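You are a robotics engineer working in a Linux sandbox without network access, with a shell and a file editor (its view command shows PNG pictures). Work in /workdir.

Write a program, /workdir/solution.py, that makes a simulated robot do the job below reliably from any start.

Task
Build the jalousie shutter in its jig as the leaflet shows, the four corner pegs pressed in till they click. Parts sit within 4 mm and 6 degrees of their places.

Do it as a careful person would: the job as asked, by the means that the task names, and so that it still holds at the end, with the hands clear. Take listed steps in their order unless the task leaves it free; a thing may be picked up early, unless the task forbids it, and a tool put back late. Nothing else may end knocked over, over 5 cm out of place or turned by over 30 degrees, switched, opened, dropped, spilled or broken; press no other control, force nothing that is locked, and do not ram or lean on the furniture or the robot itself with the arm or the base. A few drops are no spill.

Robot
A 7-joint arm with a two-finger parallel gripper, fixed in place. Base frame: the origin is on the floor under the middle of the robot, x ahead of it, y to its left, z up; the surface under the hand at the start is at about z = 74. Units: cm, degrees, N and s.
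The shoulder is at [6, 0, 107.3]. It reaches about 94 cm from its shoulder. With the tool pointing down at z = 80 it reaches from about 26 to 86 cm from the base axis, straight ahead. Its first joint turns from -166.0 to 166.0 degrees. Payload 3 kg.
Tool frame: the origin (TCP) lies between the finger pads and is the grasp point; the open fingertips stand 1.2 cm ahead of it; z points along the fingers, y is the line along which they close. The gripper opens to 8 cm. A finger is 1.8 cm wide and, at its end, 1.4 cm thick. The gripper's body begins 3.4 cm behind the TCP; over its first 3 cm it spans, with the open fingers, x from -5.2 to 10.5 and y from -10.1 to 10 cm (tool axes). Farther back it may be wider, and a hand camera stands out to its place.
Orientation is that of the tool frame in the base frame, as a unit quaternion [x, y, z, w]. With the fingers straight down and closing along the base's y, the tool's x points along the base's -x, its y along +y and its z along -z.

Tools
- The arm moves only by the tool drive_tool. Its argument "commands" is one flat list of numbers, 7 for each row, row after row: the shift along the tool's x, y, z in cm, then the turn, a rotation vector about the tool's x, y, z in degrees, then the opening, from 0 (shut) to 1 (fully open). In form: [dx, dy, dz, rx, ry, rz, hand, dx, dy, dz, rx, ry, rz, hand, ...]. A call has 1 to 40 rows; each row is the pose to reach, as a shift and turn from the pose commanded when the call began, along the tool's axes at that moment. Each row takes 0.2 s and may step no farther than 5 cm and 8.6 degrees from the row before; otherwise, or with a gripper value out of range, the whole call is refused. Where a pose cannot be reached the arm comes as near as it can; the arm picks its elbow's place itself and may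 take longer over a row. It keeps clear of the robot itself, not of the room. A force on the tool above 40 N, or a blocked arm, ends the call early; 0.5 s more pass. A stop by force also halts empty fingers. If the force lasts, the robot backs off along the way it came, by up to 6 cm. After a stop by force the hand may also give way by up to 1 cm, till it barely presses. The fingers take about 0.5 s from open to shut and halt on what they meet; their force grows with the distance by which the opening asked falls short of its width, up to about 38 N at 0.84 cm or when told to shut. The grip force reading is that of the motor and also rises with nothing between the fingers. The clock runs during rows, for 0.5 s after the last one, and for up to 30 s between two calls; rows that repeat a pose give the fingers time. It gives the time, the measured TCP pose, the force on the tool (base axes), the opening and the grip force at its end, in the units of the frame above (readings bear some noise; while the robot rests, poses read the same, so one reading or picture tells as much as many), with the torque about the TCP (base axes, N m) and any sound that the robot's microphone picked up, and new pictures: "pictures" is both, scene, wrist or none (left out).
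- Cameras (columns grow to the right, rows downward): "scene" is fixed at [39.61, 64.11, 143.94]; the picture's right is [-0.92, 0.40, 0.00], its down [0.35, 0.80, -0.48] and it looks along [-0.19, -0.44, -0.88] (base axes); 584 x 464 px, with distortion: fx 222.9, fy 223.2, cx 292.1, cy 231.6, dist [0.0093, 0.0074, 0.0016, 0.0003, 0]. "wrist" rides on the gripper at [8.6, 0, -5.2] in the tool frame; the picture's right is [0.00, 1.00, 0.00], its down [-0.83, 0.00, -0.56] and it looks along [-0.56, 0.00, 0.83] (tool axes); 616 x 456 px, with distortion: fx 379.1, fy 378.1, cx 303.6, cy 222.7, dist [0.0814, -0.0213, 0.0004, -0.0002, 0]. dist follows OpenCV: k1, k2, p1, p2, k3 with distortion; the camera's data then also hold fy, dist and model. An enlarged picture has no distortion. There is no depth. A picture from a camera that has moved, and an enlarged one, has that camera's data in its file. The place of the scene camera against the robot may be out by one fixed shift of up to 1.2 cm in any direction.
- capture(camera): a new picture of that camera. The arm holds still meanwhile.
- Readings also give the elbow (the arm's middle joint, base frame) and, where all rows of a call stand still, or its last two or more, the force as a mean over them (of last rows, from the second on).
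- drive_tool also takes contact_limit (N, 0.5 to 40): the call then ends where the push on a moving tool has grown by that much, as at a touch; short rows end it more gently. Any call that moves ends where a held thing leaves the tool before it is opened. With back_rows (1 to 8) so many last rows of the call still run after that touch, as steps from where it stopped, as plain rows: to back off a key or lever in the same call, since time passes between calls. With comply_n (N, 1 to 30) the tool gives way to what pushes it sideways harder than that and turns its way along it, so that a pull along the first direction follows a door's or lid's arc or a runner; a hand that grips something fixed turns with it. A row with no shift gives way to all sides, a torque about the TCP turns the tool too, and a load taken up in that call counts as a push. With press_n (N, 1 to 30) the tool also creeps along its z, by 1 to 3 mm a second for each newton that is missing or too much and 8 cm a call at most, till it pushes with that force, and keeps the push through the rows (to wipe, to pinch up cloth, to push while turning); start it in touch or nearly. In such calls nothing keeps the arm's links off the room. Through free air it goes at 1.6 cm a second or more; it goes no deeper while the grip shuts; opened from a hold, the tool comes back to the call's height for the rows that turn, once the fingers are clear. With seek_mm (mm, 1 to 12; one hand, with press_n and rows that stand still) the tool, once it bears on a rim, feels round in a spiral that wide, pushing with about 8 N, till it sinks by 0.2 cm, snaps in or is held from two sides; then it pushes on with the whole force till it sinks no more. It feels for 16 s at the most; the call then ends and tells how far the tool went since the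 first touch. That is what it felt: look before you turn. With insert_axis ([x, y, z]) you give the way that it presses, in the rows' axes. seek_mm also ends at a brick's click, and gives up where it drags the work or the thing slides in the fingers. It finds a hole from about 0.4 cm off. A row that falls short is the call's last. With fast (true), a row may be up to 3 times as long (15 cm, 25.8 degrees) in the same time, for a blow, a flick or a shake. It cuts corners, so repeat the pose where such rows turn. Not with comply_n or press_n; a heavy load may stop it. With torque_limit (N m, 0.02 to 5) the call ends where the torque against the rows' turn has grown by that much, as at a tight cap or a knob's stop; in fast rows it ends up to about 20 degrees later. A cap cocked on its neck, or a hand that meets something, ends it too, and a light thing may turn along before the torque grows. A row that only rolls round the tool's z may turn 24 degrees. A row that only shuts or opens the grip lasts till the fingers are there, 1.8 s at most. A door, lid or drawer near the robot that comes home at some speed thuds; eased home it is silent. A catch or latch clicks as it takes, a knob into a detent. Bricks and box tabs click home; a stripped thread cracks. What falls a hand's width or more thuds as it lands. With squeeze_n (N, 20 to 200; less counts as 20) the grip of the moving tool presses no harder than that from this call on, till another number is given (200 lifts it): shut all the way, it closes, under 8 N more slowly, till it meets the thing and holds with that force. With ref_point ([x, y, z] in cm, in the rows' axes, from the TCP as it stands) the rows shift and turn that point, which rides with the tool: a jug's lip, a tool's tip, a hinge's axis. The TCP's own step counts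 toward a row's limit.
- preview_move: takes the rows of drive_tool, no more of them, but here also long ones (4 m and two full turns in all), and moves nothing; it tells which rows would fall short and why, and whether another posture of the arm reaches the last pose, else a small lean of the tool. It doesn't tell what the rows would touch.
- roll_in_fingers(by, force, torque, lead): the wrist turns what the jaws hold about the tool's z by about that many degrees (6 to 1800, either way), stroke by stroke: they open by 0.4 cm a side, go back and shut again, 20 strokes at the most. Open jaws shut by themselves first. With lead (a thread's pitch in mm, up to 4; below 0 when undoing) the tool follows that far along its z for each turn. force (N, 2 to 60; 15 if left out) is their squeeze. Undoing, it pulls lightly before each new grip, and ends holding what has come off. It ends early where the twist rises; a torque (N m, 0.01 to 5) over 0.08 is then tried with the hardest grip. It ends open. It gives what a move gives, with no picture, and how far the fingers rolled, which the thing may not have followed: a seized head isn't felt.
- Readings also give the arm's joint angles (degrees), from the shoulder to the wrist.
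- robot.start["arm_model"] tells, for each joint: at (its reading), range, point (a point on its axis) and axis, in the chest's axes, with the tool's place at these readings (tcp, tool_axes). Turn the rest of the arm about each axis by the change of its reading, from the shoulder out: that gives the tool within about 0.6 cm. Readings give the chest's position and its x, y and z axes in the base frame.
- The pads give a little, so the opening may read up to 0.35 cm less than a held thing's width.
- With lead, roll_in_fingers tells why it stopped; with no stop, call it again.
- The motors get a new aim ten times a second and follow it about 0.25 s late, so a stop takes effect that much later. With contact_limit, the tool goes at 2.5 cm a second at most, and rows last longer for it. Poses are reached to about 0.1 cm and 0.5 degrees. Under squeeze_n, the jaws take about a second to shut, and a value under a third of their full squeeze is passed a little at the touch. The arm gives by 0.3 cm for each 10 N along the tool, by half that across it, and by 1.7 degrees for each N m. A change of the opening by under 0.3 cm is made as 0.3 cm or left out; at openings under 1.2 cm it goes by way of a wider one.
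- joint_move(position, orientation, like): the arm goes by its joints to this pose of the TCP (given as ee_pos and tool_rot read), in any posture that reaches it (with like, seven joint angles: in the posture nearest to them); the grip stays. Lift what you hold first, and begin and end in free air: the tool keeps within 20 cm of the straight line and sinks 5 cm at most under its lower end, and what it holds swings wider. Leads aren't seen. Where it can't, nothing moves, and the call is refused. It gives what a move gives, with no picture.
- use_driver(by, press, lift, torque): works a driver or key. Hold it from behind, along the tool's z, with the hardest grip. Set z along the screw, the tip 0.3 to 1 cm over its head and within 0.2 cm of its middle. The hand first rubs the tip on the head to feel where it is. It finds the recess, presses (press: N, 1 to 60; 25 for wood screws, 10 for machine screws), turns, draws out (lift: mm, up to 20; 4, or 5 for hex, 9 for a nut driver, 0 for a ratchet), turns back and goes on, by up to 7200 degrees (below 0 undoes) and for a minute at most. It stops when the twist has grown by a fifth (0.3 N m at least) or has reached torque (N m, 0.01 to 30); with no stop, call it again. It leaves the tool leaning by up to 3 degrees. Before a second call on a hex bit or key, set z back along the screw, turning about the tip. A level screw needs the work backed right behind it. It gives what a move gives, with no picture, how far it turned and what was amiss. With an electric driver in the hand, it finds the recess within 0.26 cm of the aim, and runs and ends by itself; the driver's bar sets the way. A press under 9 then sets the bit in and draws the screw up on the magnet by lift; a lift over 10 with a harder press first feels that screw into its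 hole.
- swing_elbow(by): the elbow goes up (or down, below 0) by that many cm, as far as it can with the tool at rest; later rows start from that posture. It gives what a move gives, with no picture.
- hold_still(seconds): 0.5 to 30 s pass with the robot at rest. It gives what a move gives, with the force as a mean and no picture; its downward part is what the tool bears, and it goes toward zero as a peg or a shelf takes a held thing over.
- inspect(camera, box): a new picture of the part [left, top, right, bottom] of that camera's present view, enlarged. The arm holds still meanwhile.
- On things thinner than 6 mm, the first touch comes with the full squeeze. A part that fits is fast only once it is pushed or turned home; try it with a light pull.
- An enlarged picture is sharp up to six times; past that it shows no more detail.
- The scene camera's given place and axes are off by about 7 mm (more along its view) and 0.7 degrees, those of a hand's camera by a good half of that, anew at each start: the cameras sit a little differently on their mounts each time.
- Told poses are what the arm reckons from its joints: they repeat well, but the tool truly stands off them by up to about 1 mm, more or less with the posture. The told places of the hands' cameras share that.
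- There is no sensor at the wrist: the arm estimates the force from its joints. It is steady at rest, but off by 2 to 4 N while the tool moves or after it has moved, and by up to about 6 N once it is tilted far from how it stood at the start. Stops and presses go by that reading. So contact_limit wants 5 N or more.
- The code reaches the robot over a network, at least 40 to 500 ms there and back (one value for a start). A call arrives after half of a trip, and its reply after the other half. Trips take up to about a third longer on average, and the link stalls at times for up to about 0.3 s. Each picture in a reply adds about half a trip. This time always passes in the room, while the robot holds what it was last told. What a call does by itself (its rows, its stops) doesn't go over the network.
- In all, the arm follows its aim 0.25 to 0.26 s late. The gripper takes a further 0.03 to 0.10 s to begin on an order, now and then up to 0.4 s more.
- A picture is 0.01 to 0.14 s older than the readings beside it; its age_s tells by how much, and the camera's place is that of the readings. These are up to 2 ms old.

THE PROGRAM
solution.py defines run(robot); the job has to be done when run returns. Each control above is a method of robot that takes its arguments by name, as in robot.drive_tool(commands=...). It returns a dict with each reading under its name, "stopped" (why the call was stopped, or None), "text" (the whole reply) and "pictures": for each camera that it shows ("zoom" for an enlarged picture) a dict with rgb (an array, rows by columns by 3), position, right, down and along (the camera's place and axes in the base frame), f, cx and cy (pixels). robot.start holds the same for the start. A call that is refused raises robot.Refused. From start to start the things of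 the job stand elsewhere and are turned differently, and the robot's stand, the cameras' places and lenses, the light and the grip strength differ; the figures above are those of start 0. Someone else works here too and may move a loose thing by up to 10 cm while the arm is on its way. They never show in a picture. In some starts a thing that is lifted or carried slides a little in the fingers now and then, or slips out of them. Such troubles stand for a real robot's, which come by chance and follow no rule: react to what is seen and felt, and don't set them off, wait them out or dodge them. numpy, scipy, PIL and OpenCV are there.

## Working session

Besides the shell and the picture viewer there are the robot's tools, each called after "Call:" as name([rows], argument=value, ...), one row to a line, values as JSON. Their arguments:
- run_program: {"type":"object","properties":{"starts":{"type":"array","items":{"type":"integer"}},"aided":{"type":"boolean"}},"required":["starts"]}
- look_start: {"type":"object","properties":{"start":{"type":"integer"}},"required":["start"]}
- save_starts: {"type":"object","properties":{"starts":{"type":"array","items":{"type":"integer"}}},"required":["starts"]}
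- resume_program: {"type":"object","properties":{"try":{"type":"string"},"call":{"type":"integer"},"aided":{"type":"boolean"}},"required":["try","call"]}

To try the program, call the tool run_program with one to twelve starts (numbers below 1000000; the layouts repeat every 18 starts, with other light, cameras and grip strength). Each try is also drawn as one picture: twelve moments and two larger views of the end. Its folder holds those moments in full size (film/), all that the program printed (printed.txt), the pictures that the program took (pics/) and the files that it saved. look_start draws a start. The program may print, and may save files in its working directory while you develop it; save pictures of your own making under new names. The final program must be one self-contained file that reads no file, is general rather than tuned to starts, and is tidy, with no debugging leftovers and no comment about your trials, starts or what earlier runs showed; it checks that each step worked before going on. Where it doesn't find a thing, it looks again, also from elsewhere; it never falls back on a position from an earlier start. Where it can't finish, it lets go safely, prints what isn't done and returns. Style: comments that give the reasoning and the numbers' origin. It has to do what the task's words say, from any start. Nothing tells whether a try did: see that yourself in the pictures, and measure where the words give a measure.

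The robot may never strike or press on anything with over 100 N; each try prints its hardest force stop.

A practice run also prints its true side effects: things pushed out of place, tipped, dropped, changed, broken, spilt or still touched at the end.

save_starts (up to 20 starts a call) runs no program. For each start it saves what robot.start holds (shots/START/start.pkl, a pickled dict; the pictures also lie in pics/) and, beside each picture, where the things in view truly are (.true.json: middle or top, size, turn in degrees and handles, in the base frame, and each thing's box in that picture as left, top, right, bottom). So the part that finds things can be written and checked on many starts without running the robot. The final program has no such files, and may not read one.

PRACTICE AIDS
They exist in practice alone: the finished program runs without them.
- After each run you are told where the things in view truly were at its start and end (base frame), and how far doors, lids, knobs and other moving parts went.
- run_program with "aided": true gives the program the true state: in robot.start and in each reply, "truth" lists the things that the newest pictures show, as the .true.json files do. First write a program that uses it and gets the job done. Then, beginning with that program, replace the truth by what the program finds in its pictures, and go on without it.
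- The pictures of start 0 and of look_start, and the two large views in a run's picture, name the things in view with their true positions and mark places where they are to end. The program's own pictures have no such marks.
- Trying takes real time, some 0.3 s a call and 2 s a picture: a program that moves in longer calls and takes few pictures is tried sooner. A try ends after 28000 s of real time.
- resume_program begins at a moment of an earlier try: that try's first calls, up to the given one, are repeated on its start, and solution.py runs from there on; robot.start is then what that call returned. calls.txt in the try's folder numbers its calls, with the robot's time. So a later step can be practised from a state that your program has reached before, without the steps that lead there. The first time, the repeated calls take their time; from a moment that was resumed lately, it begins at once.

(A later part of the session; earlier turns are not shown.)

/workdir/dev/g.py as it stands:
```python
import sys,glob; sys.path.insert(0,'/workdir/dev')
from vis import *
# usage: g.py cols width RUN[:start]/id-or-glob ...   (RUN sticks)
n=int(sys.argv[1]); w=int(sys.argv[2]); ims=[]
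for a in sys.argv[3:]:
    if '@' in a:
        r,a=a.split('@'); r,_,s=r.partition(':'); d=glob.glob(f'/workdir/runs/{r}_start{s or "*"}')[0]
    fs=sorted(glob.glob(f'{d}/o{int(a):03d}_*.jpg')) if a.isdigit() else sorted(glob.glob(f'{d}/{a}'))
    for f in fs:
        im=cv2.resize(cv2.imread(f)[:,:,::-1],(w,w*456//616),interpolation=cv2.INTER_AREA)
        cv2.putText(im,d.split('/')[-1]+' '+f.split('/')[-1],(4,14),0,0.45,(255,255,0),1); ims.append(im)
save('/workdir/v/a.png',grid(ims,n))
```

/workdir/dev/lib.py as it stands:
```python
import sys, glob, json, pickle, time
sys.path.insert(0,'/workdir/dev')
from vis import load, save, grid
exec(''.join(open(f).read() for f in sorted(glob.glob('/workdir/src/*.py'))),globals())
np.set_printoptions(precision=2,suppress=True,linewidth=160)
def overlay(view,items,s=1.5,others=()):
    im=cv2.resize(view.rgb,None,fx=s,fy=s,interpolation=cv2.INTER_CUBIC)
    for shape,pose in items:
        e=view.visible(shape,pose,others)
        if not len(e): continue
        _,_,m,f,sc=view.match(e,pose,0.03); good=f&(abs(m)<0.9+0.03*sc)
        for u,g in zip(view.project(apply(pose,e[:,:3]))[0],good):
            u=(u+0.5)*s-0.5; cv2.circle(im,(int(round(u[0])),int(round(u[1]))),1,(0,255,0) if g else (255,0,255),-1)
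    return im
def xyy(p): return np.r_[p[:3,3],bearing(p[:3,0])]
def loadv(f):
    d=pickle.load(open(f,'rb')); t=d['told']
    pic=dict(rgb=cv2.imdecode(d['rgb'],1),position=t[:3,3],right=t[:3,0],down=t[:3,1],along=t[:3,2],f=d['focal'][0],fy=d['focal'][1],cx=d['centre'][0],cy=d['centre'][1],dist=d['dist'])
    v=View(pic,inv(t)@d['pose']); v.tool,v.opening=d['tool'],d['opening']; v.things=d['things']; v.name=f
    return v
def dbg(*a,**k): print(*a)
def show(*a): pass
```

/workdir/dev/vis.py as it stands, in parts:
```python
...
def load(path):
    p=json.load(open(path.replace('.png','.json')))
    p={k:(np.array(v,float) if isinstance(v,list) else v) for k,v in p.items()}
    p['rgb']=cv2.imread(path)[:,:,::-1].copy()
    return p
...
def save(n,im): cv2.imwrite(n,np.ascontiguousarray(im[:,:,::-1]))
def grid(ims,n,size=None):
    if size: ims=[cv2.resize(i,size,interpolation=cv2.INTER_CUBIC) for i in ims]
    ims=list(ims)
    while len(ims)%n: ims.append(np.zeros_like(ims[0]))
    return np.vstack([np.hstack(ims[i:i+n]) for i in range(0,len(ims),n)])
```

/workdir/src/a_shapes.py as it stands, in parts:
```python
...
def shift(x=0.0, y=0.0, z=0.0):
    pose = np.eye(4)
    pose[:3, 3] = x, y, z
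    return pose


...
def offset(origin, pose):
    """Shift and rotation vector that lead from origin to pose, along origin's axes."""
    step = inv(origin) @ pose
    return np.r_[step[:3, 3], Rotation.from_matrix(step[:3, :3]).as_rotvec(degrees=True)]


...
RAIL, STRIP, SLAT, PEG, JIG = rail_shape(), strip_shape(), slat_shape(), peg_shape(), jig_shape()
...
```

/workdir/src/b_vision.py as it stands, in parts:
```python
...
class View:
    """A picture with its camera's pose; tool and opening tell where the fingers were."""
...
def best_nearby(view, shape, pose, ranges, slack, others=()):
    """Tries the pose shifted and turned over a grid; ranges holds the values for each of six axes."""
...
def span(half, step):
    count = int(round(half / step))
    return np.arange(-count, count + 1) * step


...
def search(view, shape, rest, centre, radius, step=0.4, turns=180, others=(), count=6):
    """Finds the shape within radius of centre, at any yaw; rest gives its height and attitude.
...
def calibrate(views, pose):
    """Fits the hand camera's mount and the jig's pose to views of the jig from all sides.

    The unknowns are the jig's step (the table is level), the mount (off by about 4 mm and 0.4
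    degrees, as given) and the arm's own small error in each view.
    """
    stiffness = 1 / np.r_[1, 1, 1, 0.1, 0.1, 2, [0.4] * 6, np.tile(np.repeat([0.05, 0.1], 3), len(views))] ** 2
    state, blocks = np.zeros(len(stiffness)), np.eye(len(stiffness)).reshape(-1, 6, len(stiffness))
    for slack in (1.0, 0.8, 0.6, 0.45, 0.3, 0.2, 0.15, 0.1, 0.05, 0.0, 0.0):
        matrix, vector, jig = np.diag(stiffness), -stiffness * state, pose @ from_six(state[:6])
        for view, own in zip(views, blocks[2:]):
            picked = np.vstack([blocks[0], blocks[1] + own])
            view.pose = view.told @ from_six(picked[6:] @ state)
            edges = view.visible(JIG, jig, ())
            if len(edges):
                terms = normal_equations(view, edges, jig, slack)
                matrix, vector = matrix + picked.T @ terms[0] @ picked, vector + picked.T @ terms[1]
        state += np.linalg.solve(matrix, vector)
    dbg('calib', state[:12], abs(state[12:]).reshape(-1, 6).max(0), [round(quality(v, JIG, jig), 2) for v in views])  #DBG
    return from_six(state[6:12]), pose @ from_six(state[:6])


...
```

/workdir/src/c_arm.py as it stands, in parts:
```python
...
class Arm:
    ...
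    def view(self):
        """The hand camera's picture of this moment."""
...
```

```bash
cd /workdir && cat > dev/cal.py <<'EOF'
from lib import *
ims=[]
for s in sys.argv[1:]:
    d=f'/workdir/runs/020_start{s}'
    fs=sorted(glob.glob(d+'/pics/*_wrist.png'))[1:9]
    vs=[View(load(f)) for f in fs]
    print([ (f[-13:-10],v.told[:3,3].round(0).tolist()) for f,v in zip(fs,vs)])
    vs=vs[:7]
    c=(41,55.2) if s!='4' else (68,10)
    p=search(vs[0],JIG,shift(z=75),c,4,step=0.7,count=2)[0][1]
    t=time.time(); m,j=calibrate(vs,p); print(xyy(p),xyy(j),time.time()-t)
    if s=='3': ims=[overlay(v,[(JIG,j)],1) for v in vs]
save('/workdir/v/a.png',grid(ims,3))
EOF
cd dev && python3 cal.py 1 2 3 4
```

```text
[('001', [37.0, 52.0, 111.0]), ('002', [57.0, 30.0, 117.0]), ('004', [20.0, 34.0, 98.0]), ('006', [30.0, 50.0, 105.0]), ('008', [42.0, 45.0, 105.0]), ('011', [45.0, 57.0, 105.0]), ('014', [25.0, 81.0, 119.0]), ('016', [65.0, 19.0, 87.0])]
calib [-0.01 -0.   -0.32 -0.01 -0.02  0.06 -0.05  0.1   0.36  0.21  0.08 -0.06] [0.01 0.02 0.02 0.03 0.02 0.02] [0.93, 0.78, 0.74, 0.89, 0.92, 0.89, 0.82]
[ 40.88  55.18  75.49 135.  ] [ 40.88  55.18  75.17 135.05] 0.3033180236816406
[('001', [38.0, 51.0, 111.0]), ('002', [57.0, 30.0, 116.0]), ('004', [20.0, 34.0, 98.0]), ('006', [30.0, 50.0, 104.0]), ('008', [42.0, 44.0, 104.0]), ('011', [45.0, 57.0, 104.0]), ('014', [26.0, 80.0, 118.0]), ('016', [65.0, 23.0, 87.0])]
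calib [ 0.24 -0.26  0.11 -0.02  0.04 -0.04  0.03  0.3  -0.07  0.03  0.23 -0.06] [0.02 0.03 0.04 0.04 0.04 0.12] [0.87, 0.85, 0.92, 0.92, 0.95, 0.93, 0.89]
[ 41.17  54.84  74.96 134.98] [ 41.19  55.19  75.07 134.94] 0.2997000217437744
[('001', [34.0, 51.0, 111.0]), ('002', [56.0, 30.0, 117.0]), ('004', [20.0, 34.0, 98.0]), ('005', [29.0, 50.0, 104.0]), ('007', [41.0, 45.0, 104.0]), ('010', [45.0, 58.0, 104.0]), ('013', [25.0, 81.0, 119.0]), ('014', [63.0, 19.0, 88.0])]
calib [-0.14 -0.07 -0.06  0.   -0.03  0.28 -0.15 -0.17  0.12 -0.42  0.04 -0.28] [0.07 0.08 0.05 0.19 0.12 0.07] [0.88, 0.79, 0.83, 0.91, 0.89, 0.34, 0.31]
[ 40.46  55.4   75.27 134.88] [ 40.61  55.35  75.2  135.16] 0.2964928150177002
[('001', [64.0, 11.0, 111.0]), ('002', [62.0, -19.0, 116.0]), ('004', [39.0, 10.0, 98.0]), ('006', [57.0, 14.0, 104.0]), ('009', [61.0, 2.0, 104.0]), ('012', [73.0, 8.0, 104.0]), ('015', [76.0, 39.0, 118.0]), ('018', [57.0, -33.0, 88.0])]
calib [ 0.11  0.24  0.32  0.04 -0.01 -0.23  0.08 -0.22 -0.36 -0.1   0.01  0.21] [0.01 0.01 0.02 0.03 0.02 0.02] [0.95, 0.85, 0.93, 0.93, 0.97, 0.92, 0.88]
[68.31  9.92 74.8  90.21] [68.07 10.04 75.11 89.99] 0.30025482177734375
```

View /workdir/v/a.png

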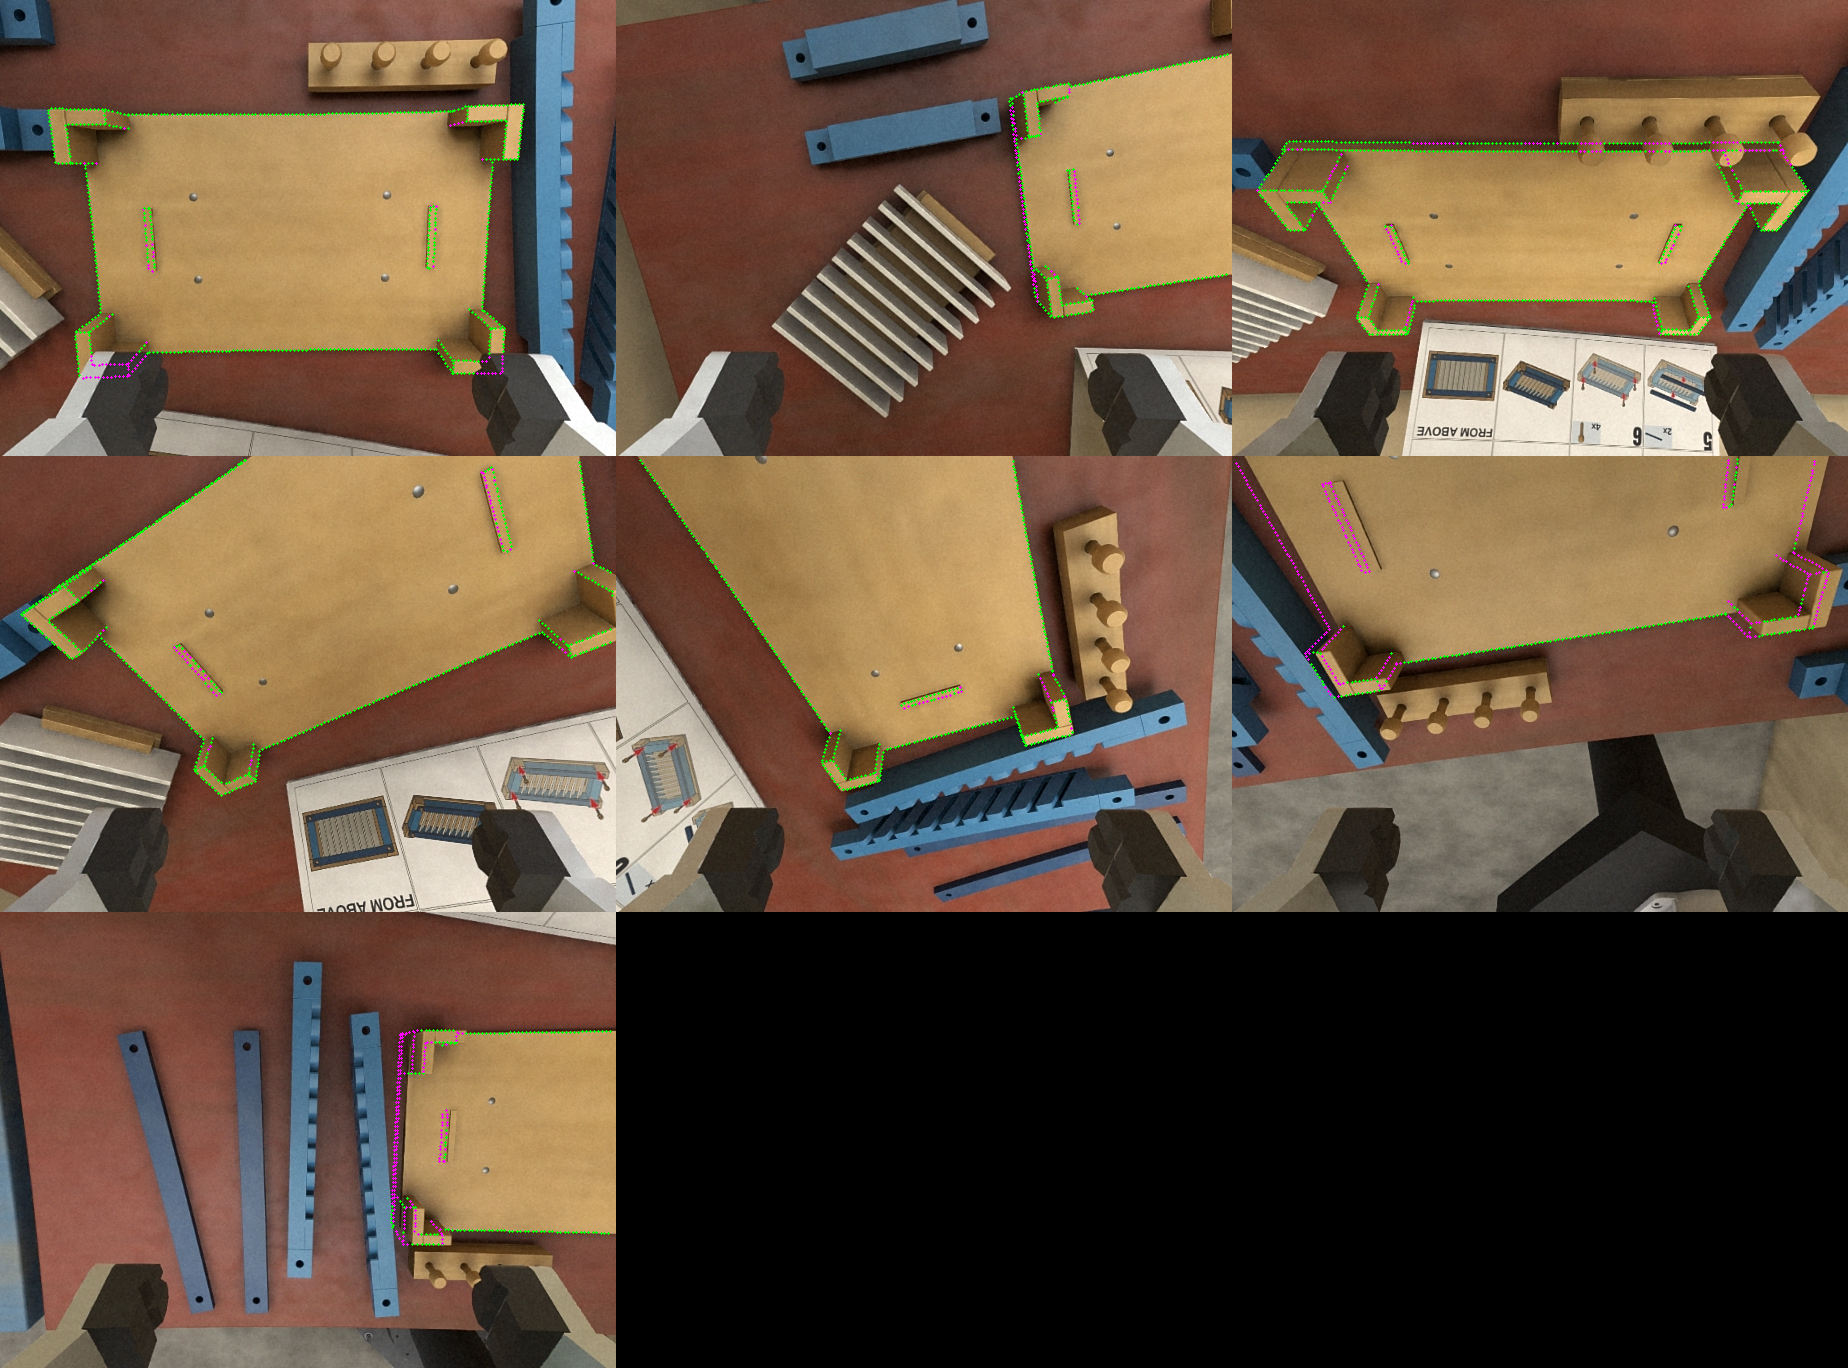

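```bash
cd /workdir && python3 - <<'EOF'
p='/workdir/src/b_vision.py'; s=open(p).read()
s=s.replace("""    for slack in (1.0, 0.8, 0.6, 0.45, 0.3, 0.2, 0.15, 0.1, 0.05, 0.0, 0.0):
        matrix, vector, jig""","""    for view, own in zip(views, blocks[2:]):
        # With the hand turned round the mount's error counts twice, so each view is first laid on by itself.
        seen = best_nearby(view, JIG, pose, (span(2.7, 0.3), span(2.7, 0.3), span(1.0, 0.5), [0], [0], span(1, 1)), 0.15)
        state += offset(view.told, pose @ inv(seen) @ view.told) @ own
    for slack in (0.3, 0.3, 0.2, 0.1, 0.05, 0.0, 0.0):
        matrix, vector, jig""")
open(p,'w').write(s)
EOF
cd dev && python3 cal.py 1 2 3 4 | grep -v "^\[('"
```

```text
calib [-0.01 -0.   -0.32 -0.01 -0.02  0.05 -0.04  0.1   0.36  0.21  0.08 -0.06] [0.01 0.02 0.02 0.03 0.02 0.02] [0.93, 0.77, 0.74, 0.89, 0.92, 0.89, 0.82]
[ 40.88  55.18  75.49 135.  ] [ 40.88  55.18  75.17 135.05] 0.7956452369689941
calib [ 0.24 -0.26  0.1  -0.02  0.04 -0.05  0.03  0.3  -0.07  0.03  0.23 -0.06] [0.02 0.03 0.04 0.04 0.04 0.12] [0.87, 0.85, 0.92, 0.92, 0.95, 0.92, 0.89]
[ 41.17  54.84  74.96 134.98] [ 41.19  55.19  75.07 134.93] 0.7545371055603027
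calib [-0.47 -0.1  -0.09  0.01 -0.03  0.19 -0.41 -0.16  0.16 -0.39 -0.07 -0.2 ] [0.01 0.01 0.01 0.03 0.02 0.03] [0.88, 0.79, 0.83, 0.92, 0.94, 0.86, 0.9]
[ 40.46  55.4   75.27 134.88] [ 40.86  55.14  75.18 135.07] 0.7475199699401855
calib [ 0.11  0.24  0.32  0.04 -0.01 -0.23  0.08 -0.22 -0.36 -0.1   0.01  0.21] [0.01 0.01 0.02 0.03 0.02 0.02] [0.95, 0.85, 0.93, 0.93, 0.97, 0.91, 0.88]
[68.31  9.92 74.8  90.21] [68.07 10.04 75.11 89.99] 0.733604907989502
```

```bash
cd /workdir && ls runs/020_start2/*zoom*.jpg | xargs -n1 basename | tr '\n' ' '; cat > dev/pad.py <<'EOF'
from lib import *
import vis
for f,pts in (('/workdir/runs/020_start2/o147_pegzoom.pkl',[(178,166),(162,297),(186,397),(270,297)]),('/workdir/runs/019_start0/o004_pegzoom.pkl',[(191,182),(177,312),(200,406),(270,312)])):
    v=loadv(f); s=616/600 if 'start2' in f else 1
    cam=inv(v.tool)@v.pose
    for u in pts:
        d=cam[:3,:3]@np.r_[(np.array(u)*s-v.centre)/v.focal,1]
        print(u,'x=.9',cam[:3,3]+d*(0.9-cam[0,3])/d[0],'x=-.9',cam[:3,3]+d*(-0.9-cam[0,3])/d[0], v.opening)
EOF
cd dev && python3 pad.py; cd ..; python3 dev/g.py 3 600 '020:2@o03[0-9]_slatzoom.jpg' 'o03[0-9]_hover.jpg' 'o03[0-9]_in.jpg' 'o03[0-9]_slat.jpg'
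```

```text
o032_slatzoom.jpg o034_slatzoom.jpg o040_slatzoom.jpg o042_slatzoom.jpg o048_slatzoom.jpg o050_slatzoom.jpg o056_slatzoom.jpg o058_slatzoom.jpg o064_slatzoom.jpg o066_slatzoom.jpg o072_slatzoom.jpg o074_slatzoom.jpg o080_slatzoom.jpg o082_slatzoom.jpg o088_slatzoom.jpg o090_slatzoom.jpg o096_slatzoom.jpg o098_slatzoom.jpg o118_pegzoom.jpg o120_pegzoom.jpg o127_pegzoom.jpg o129_pegzoom.jpg o136_pegzoom.jpg o138_pegzoom.jpg o145_pegzoom.jpg o147_pegzoom.jpg (178, 166) x=.9 [ 0.9  -1.31  0.94] x=-.9 [-0.9  -1.63  2.45] 0.74
(162, 297) x=.9 [ 0.9  -1.28 -0.57] x=-.9 [-0.9  -1.59  0.57] 0.74
(186, 397) x=.9 [ 0.9  -0.96 -1.48] x=-.9 [-0.9  -1.2  -0.55] 0.74
(270, 297) x=.9 [ 0.9  -0.29 -0.57] x=-.9 [-0.9  -0.37  0.57] 0.74
(191, 182) x=.9 [ 0.9  -1.23  0.93] x=-.9 [-0.9  -1.47  2.4 ] 0.73
(177, 312) x=.9 [ 0.9  -1.23 -0.58] x=-.9 [-0.9  -1.47  0.55] 0.73
(200, 406) x=.9 [ 0.9  -0.95 -1.45] x=-.9 [-0.9  -1.12 -0.52] 0.73
(270, 312) x=.9 [ 0.9  -0.36 -0.58] x=-.9 [-0.9  -0.4   0.54] 0.73
```

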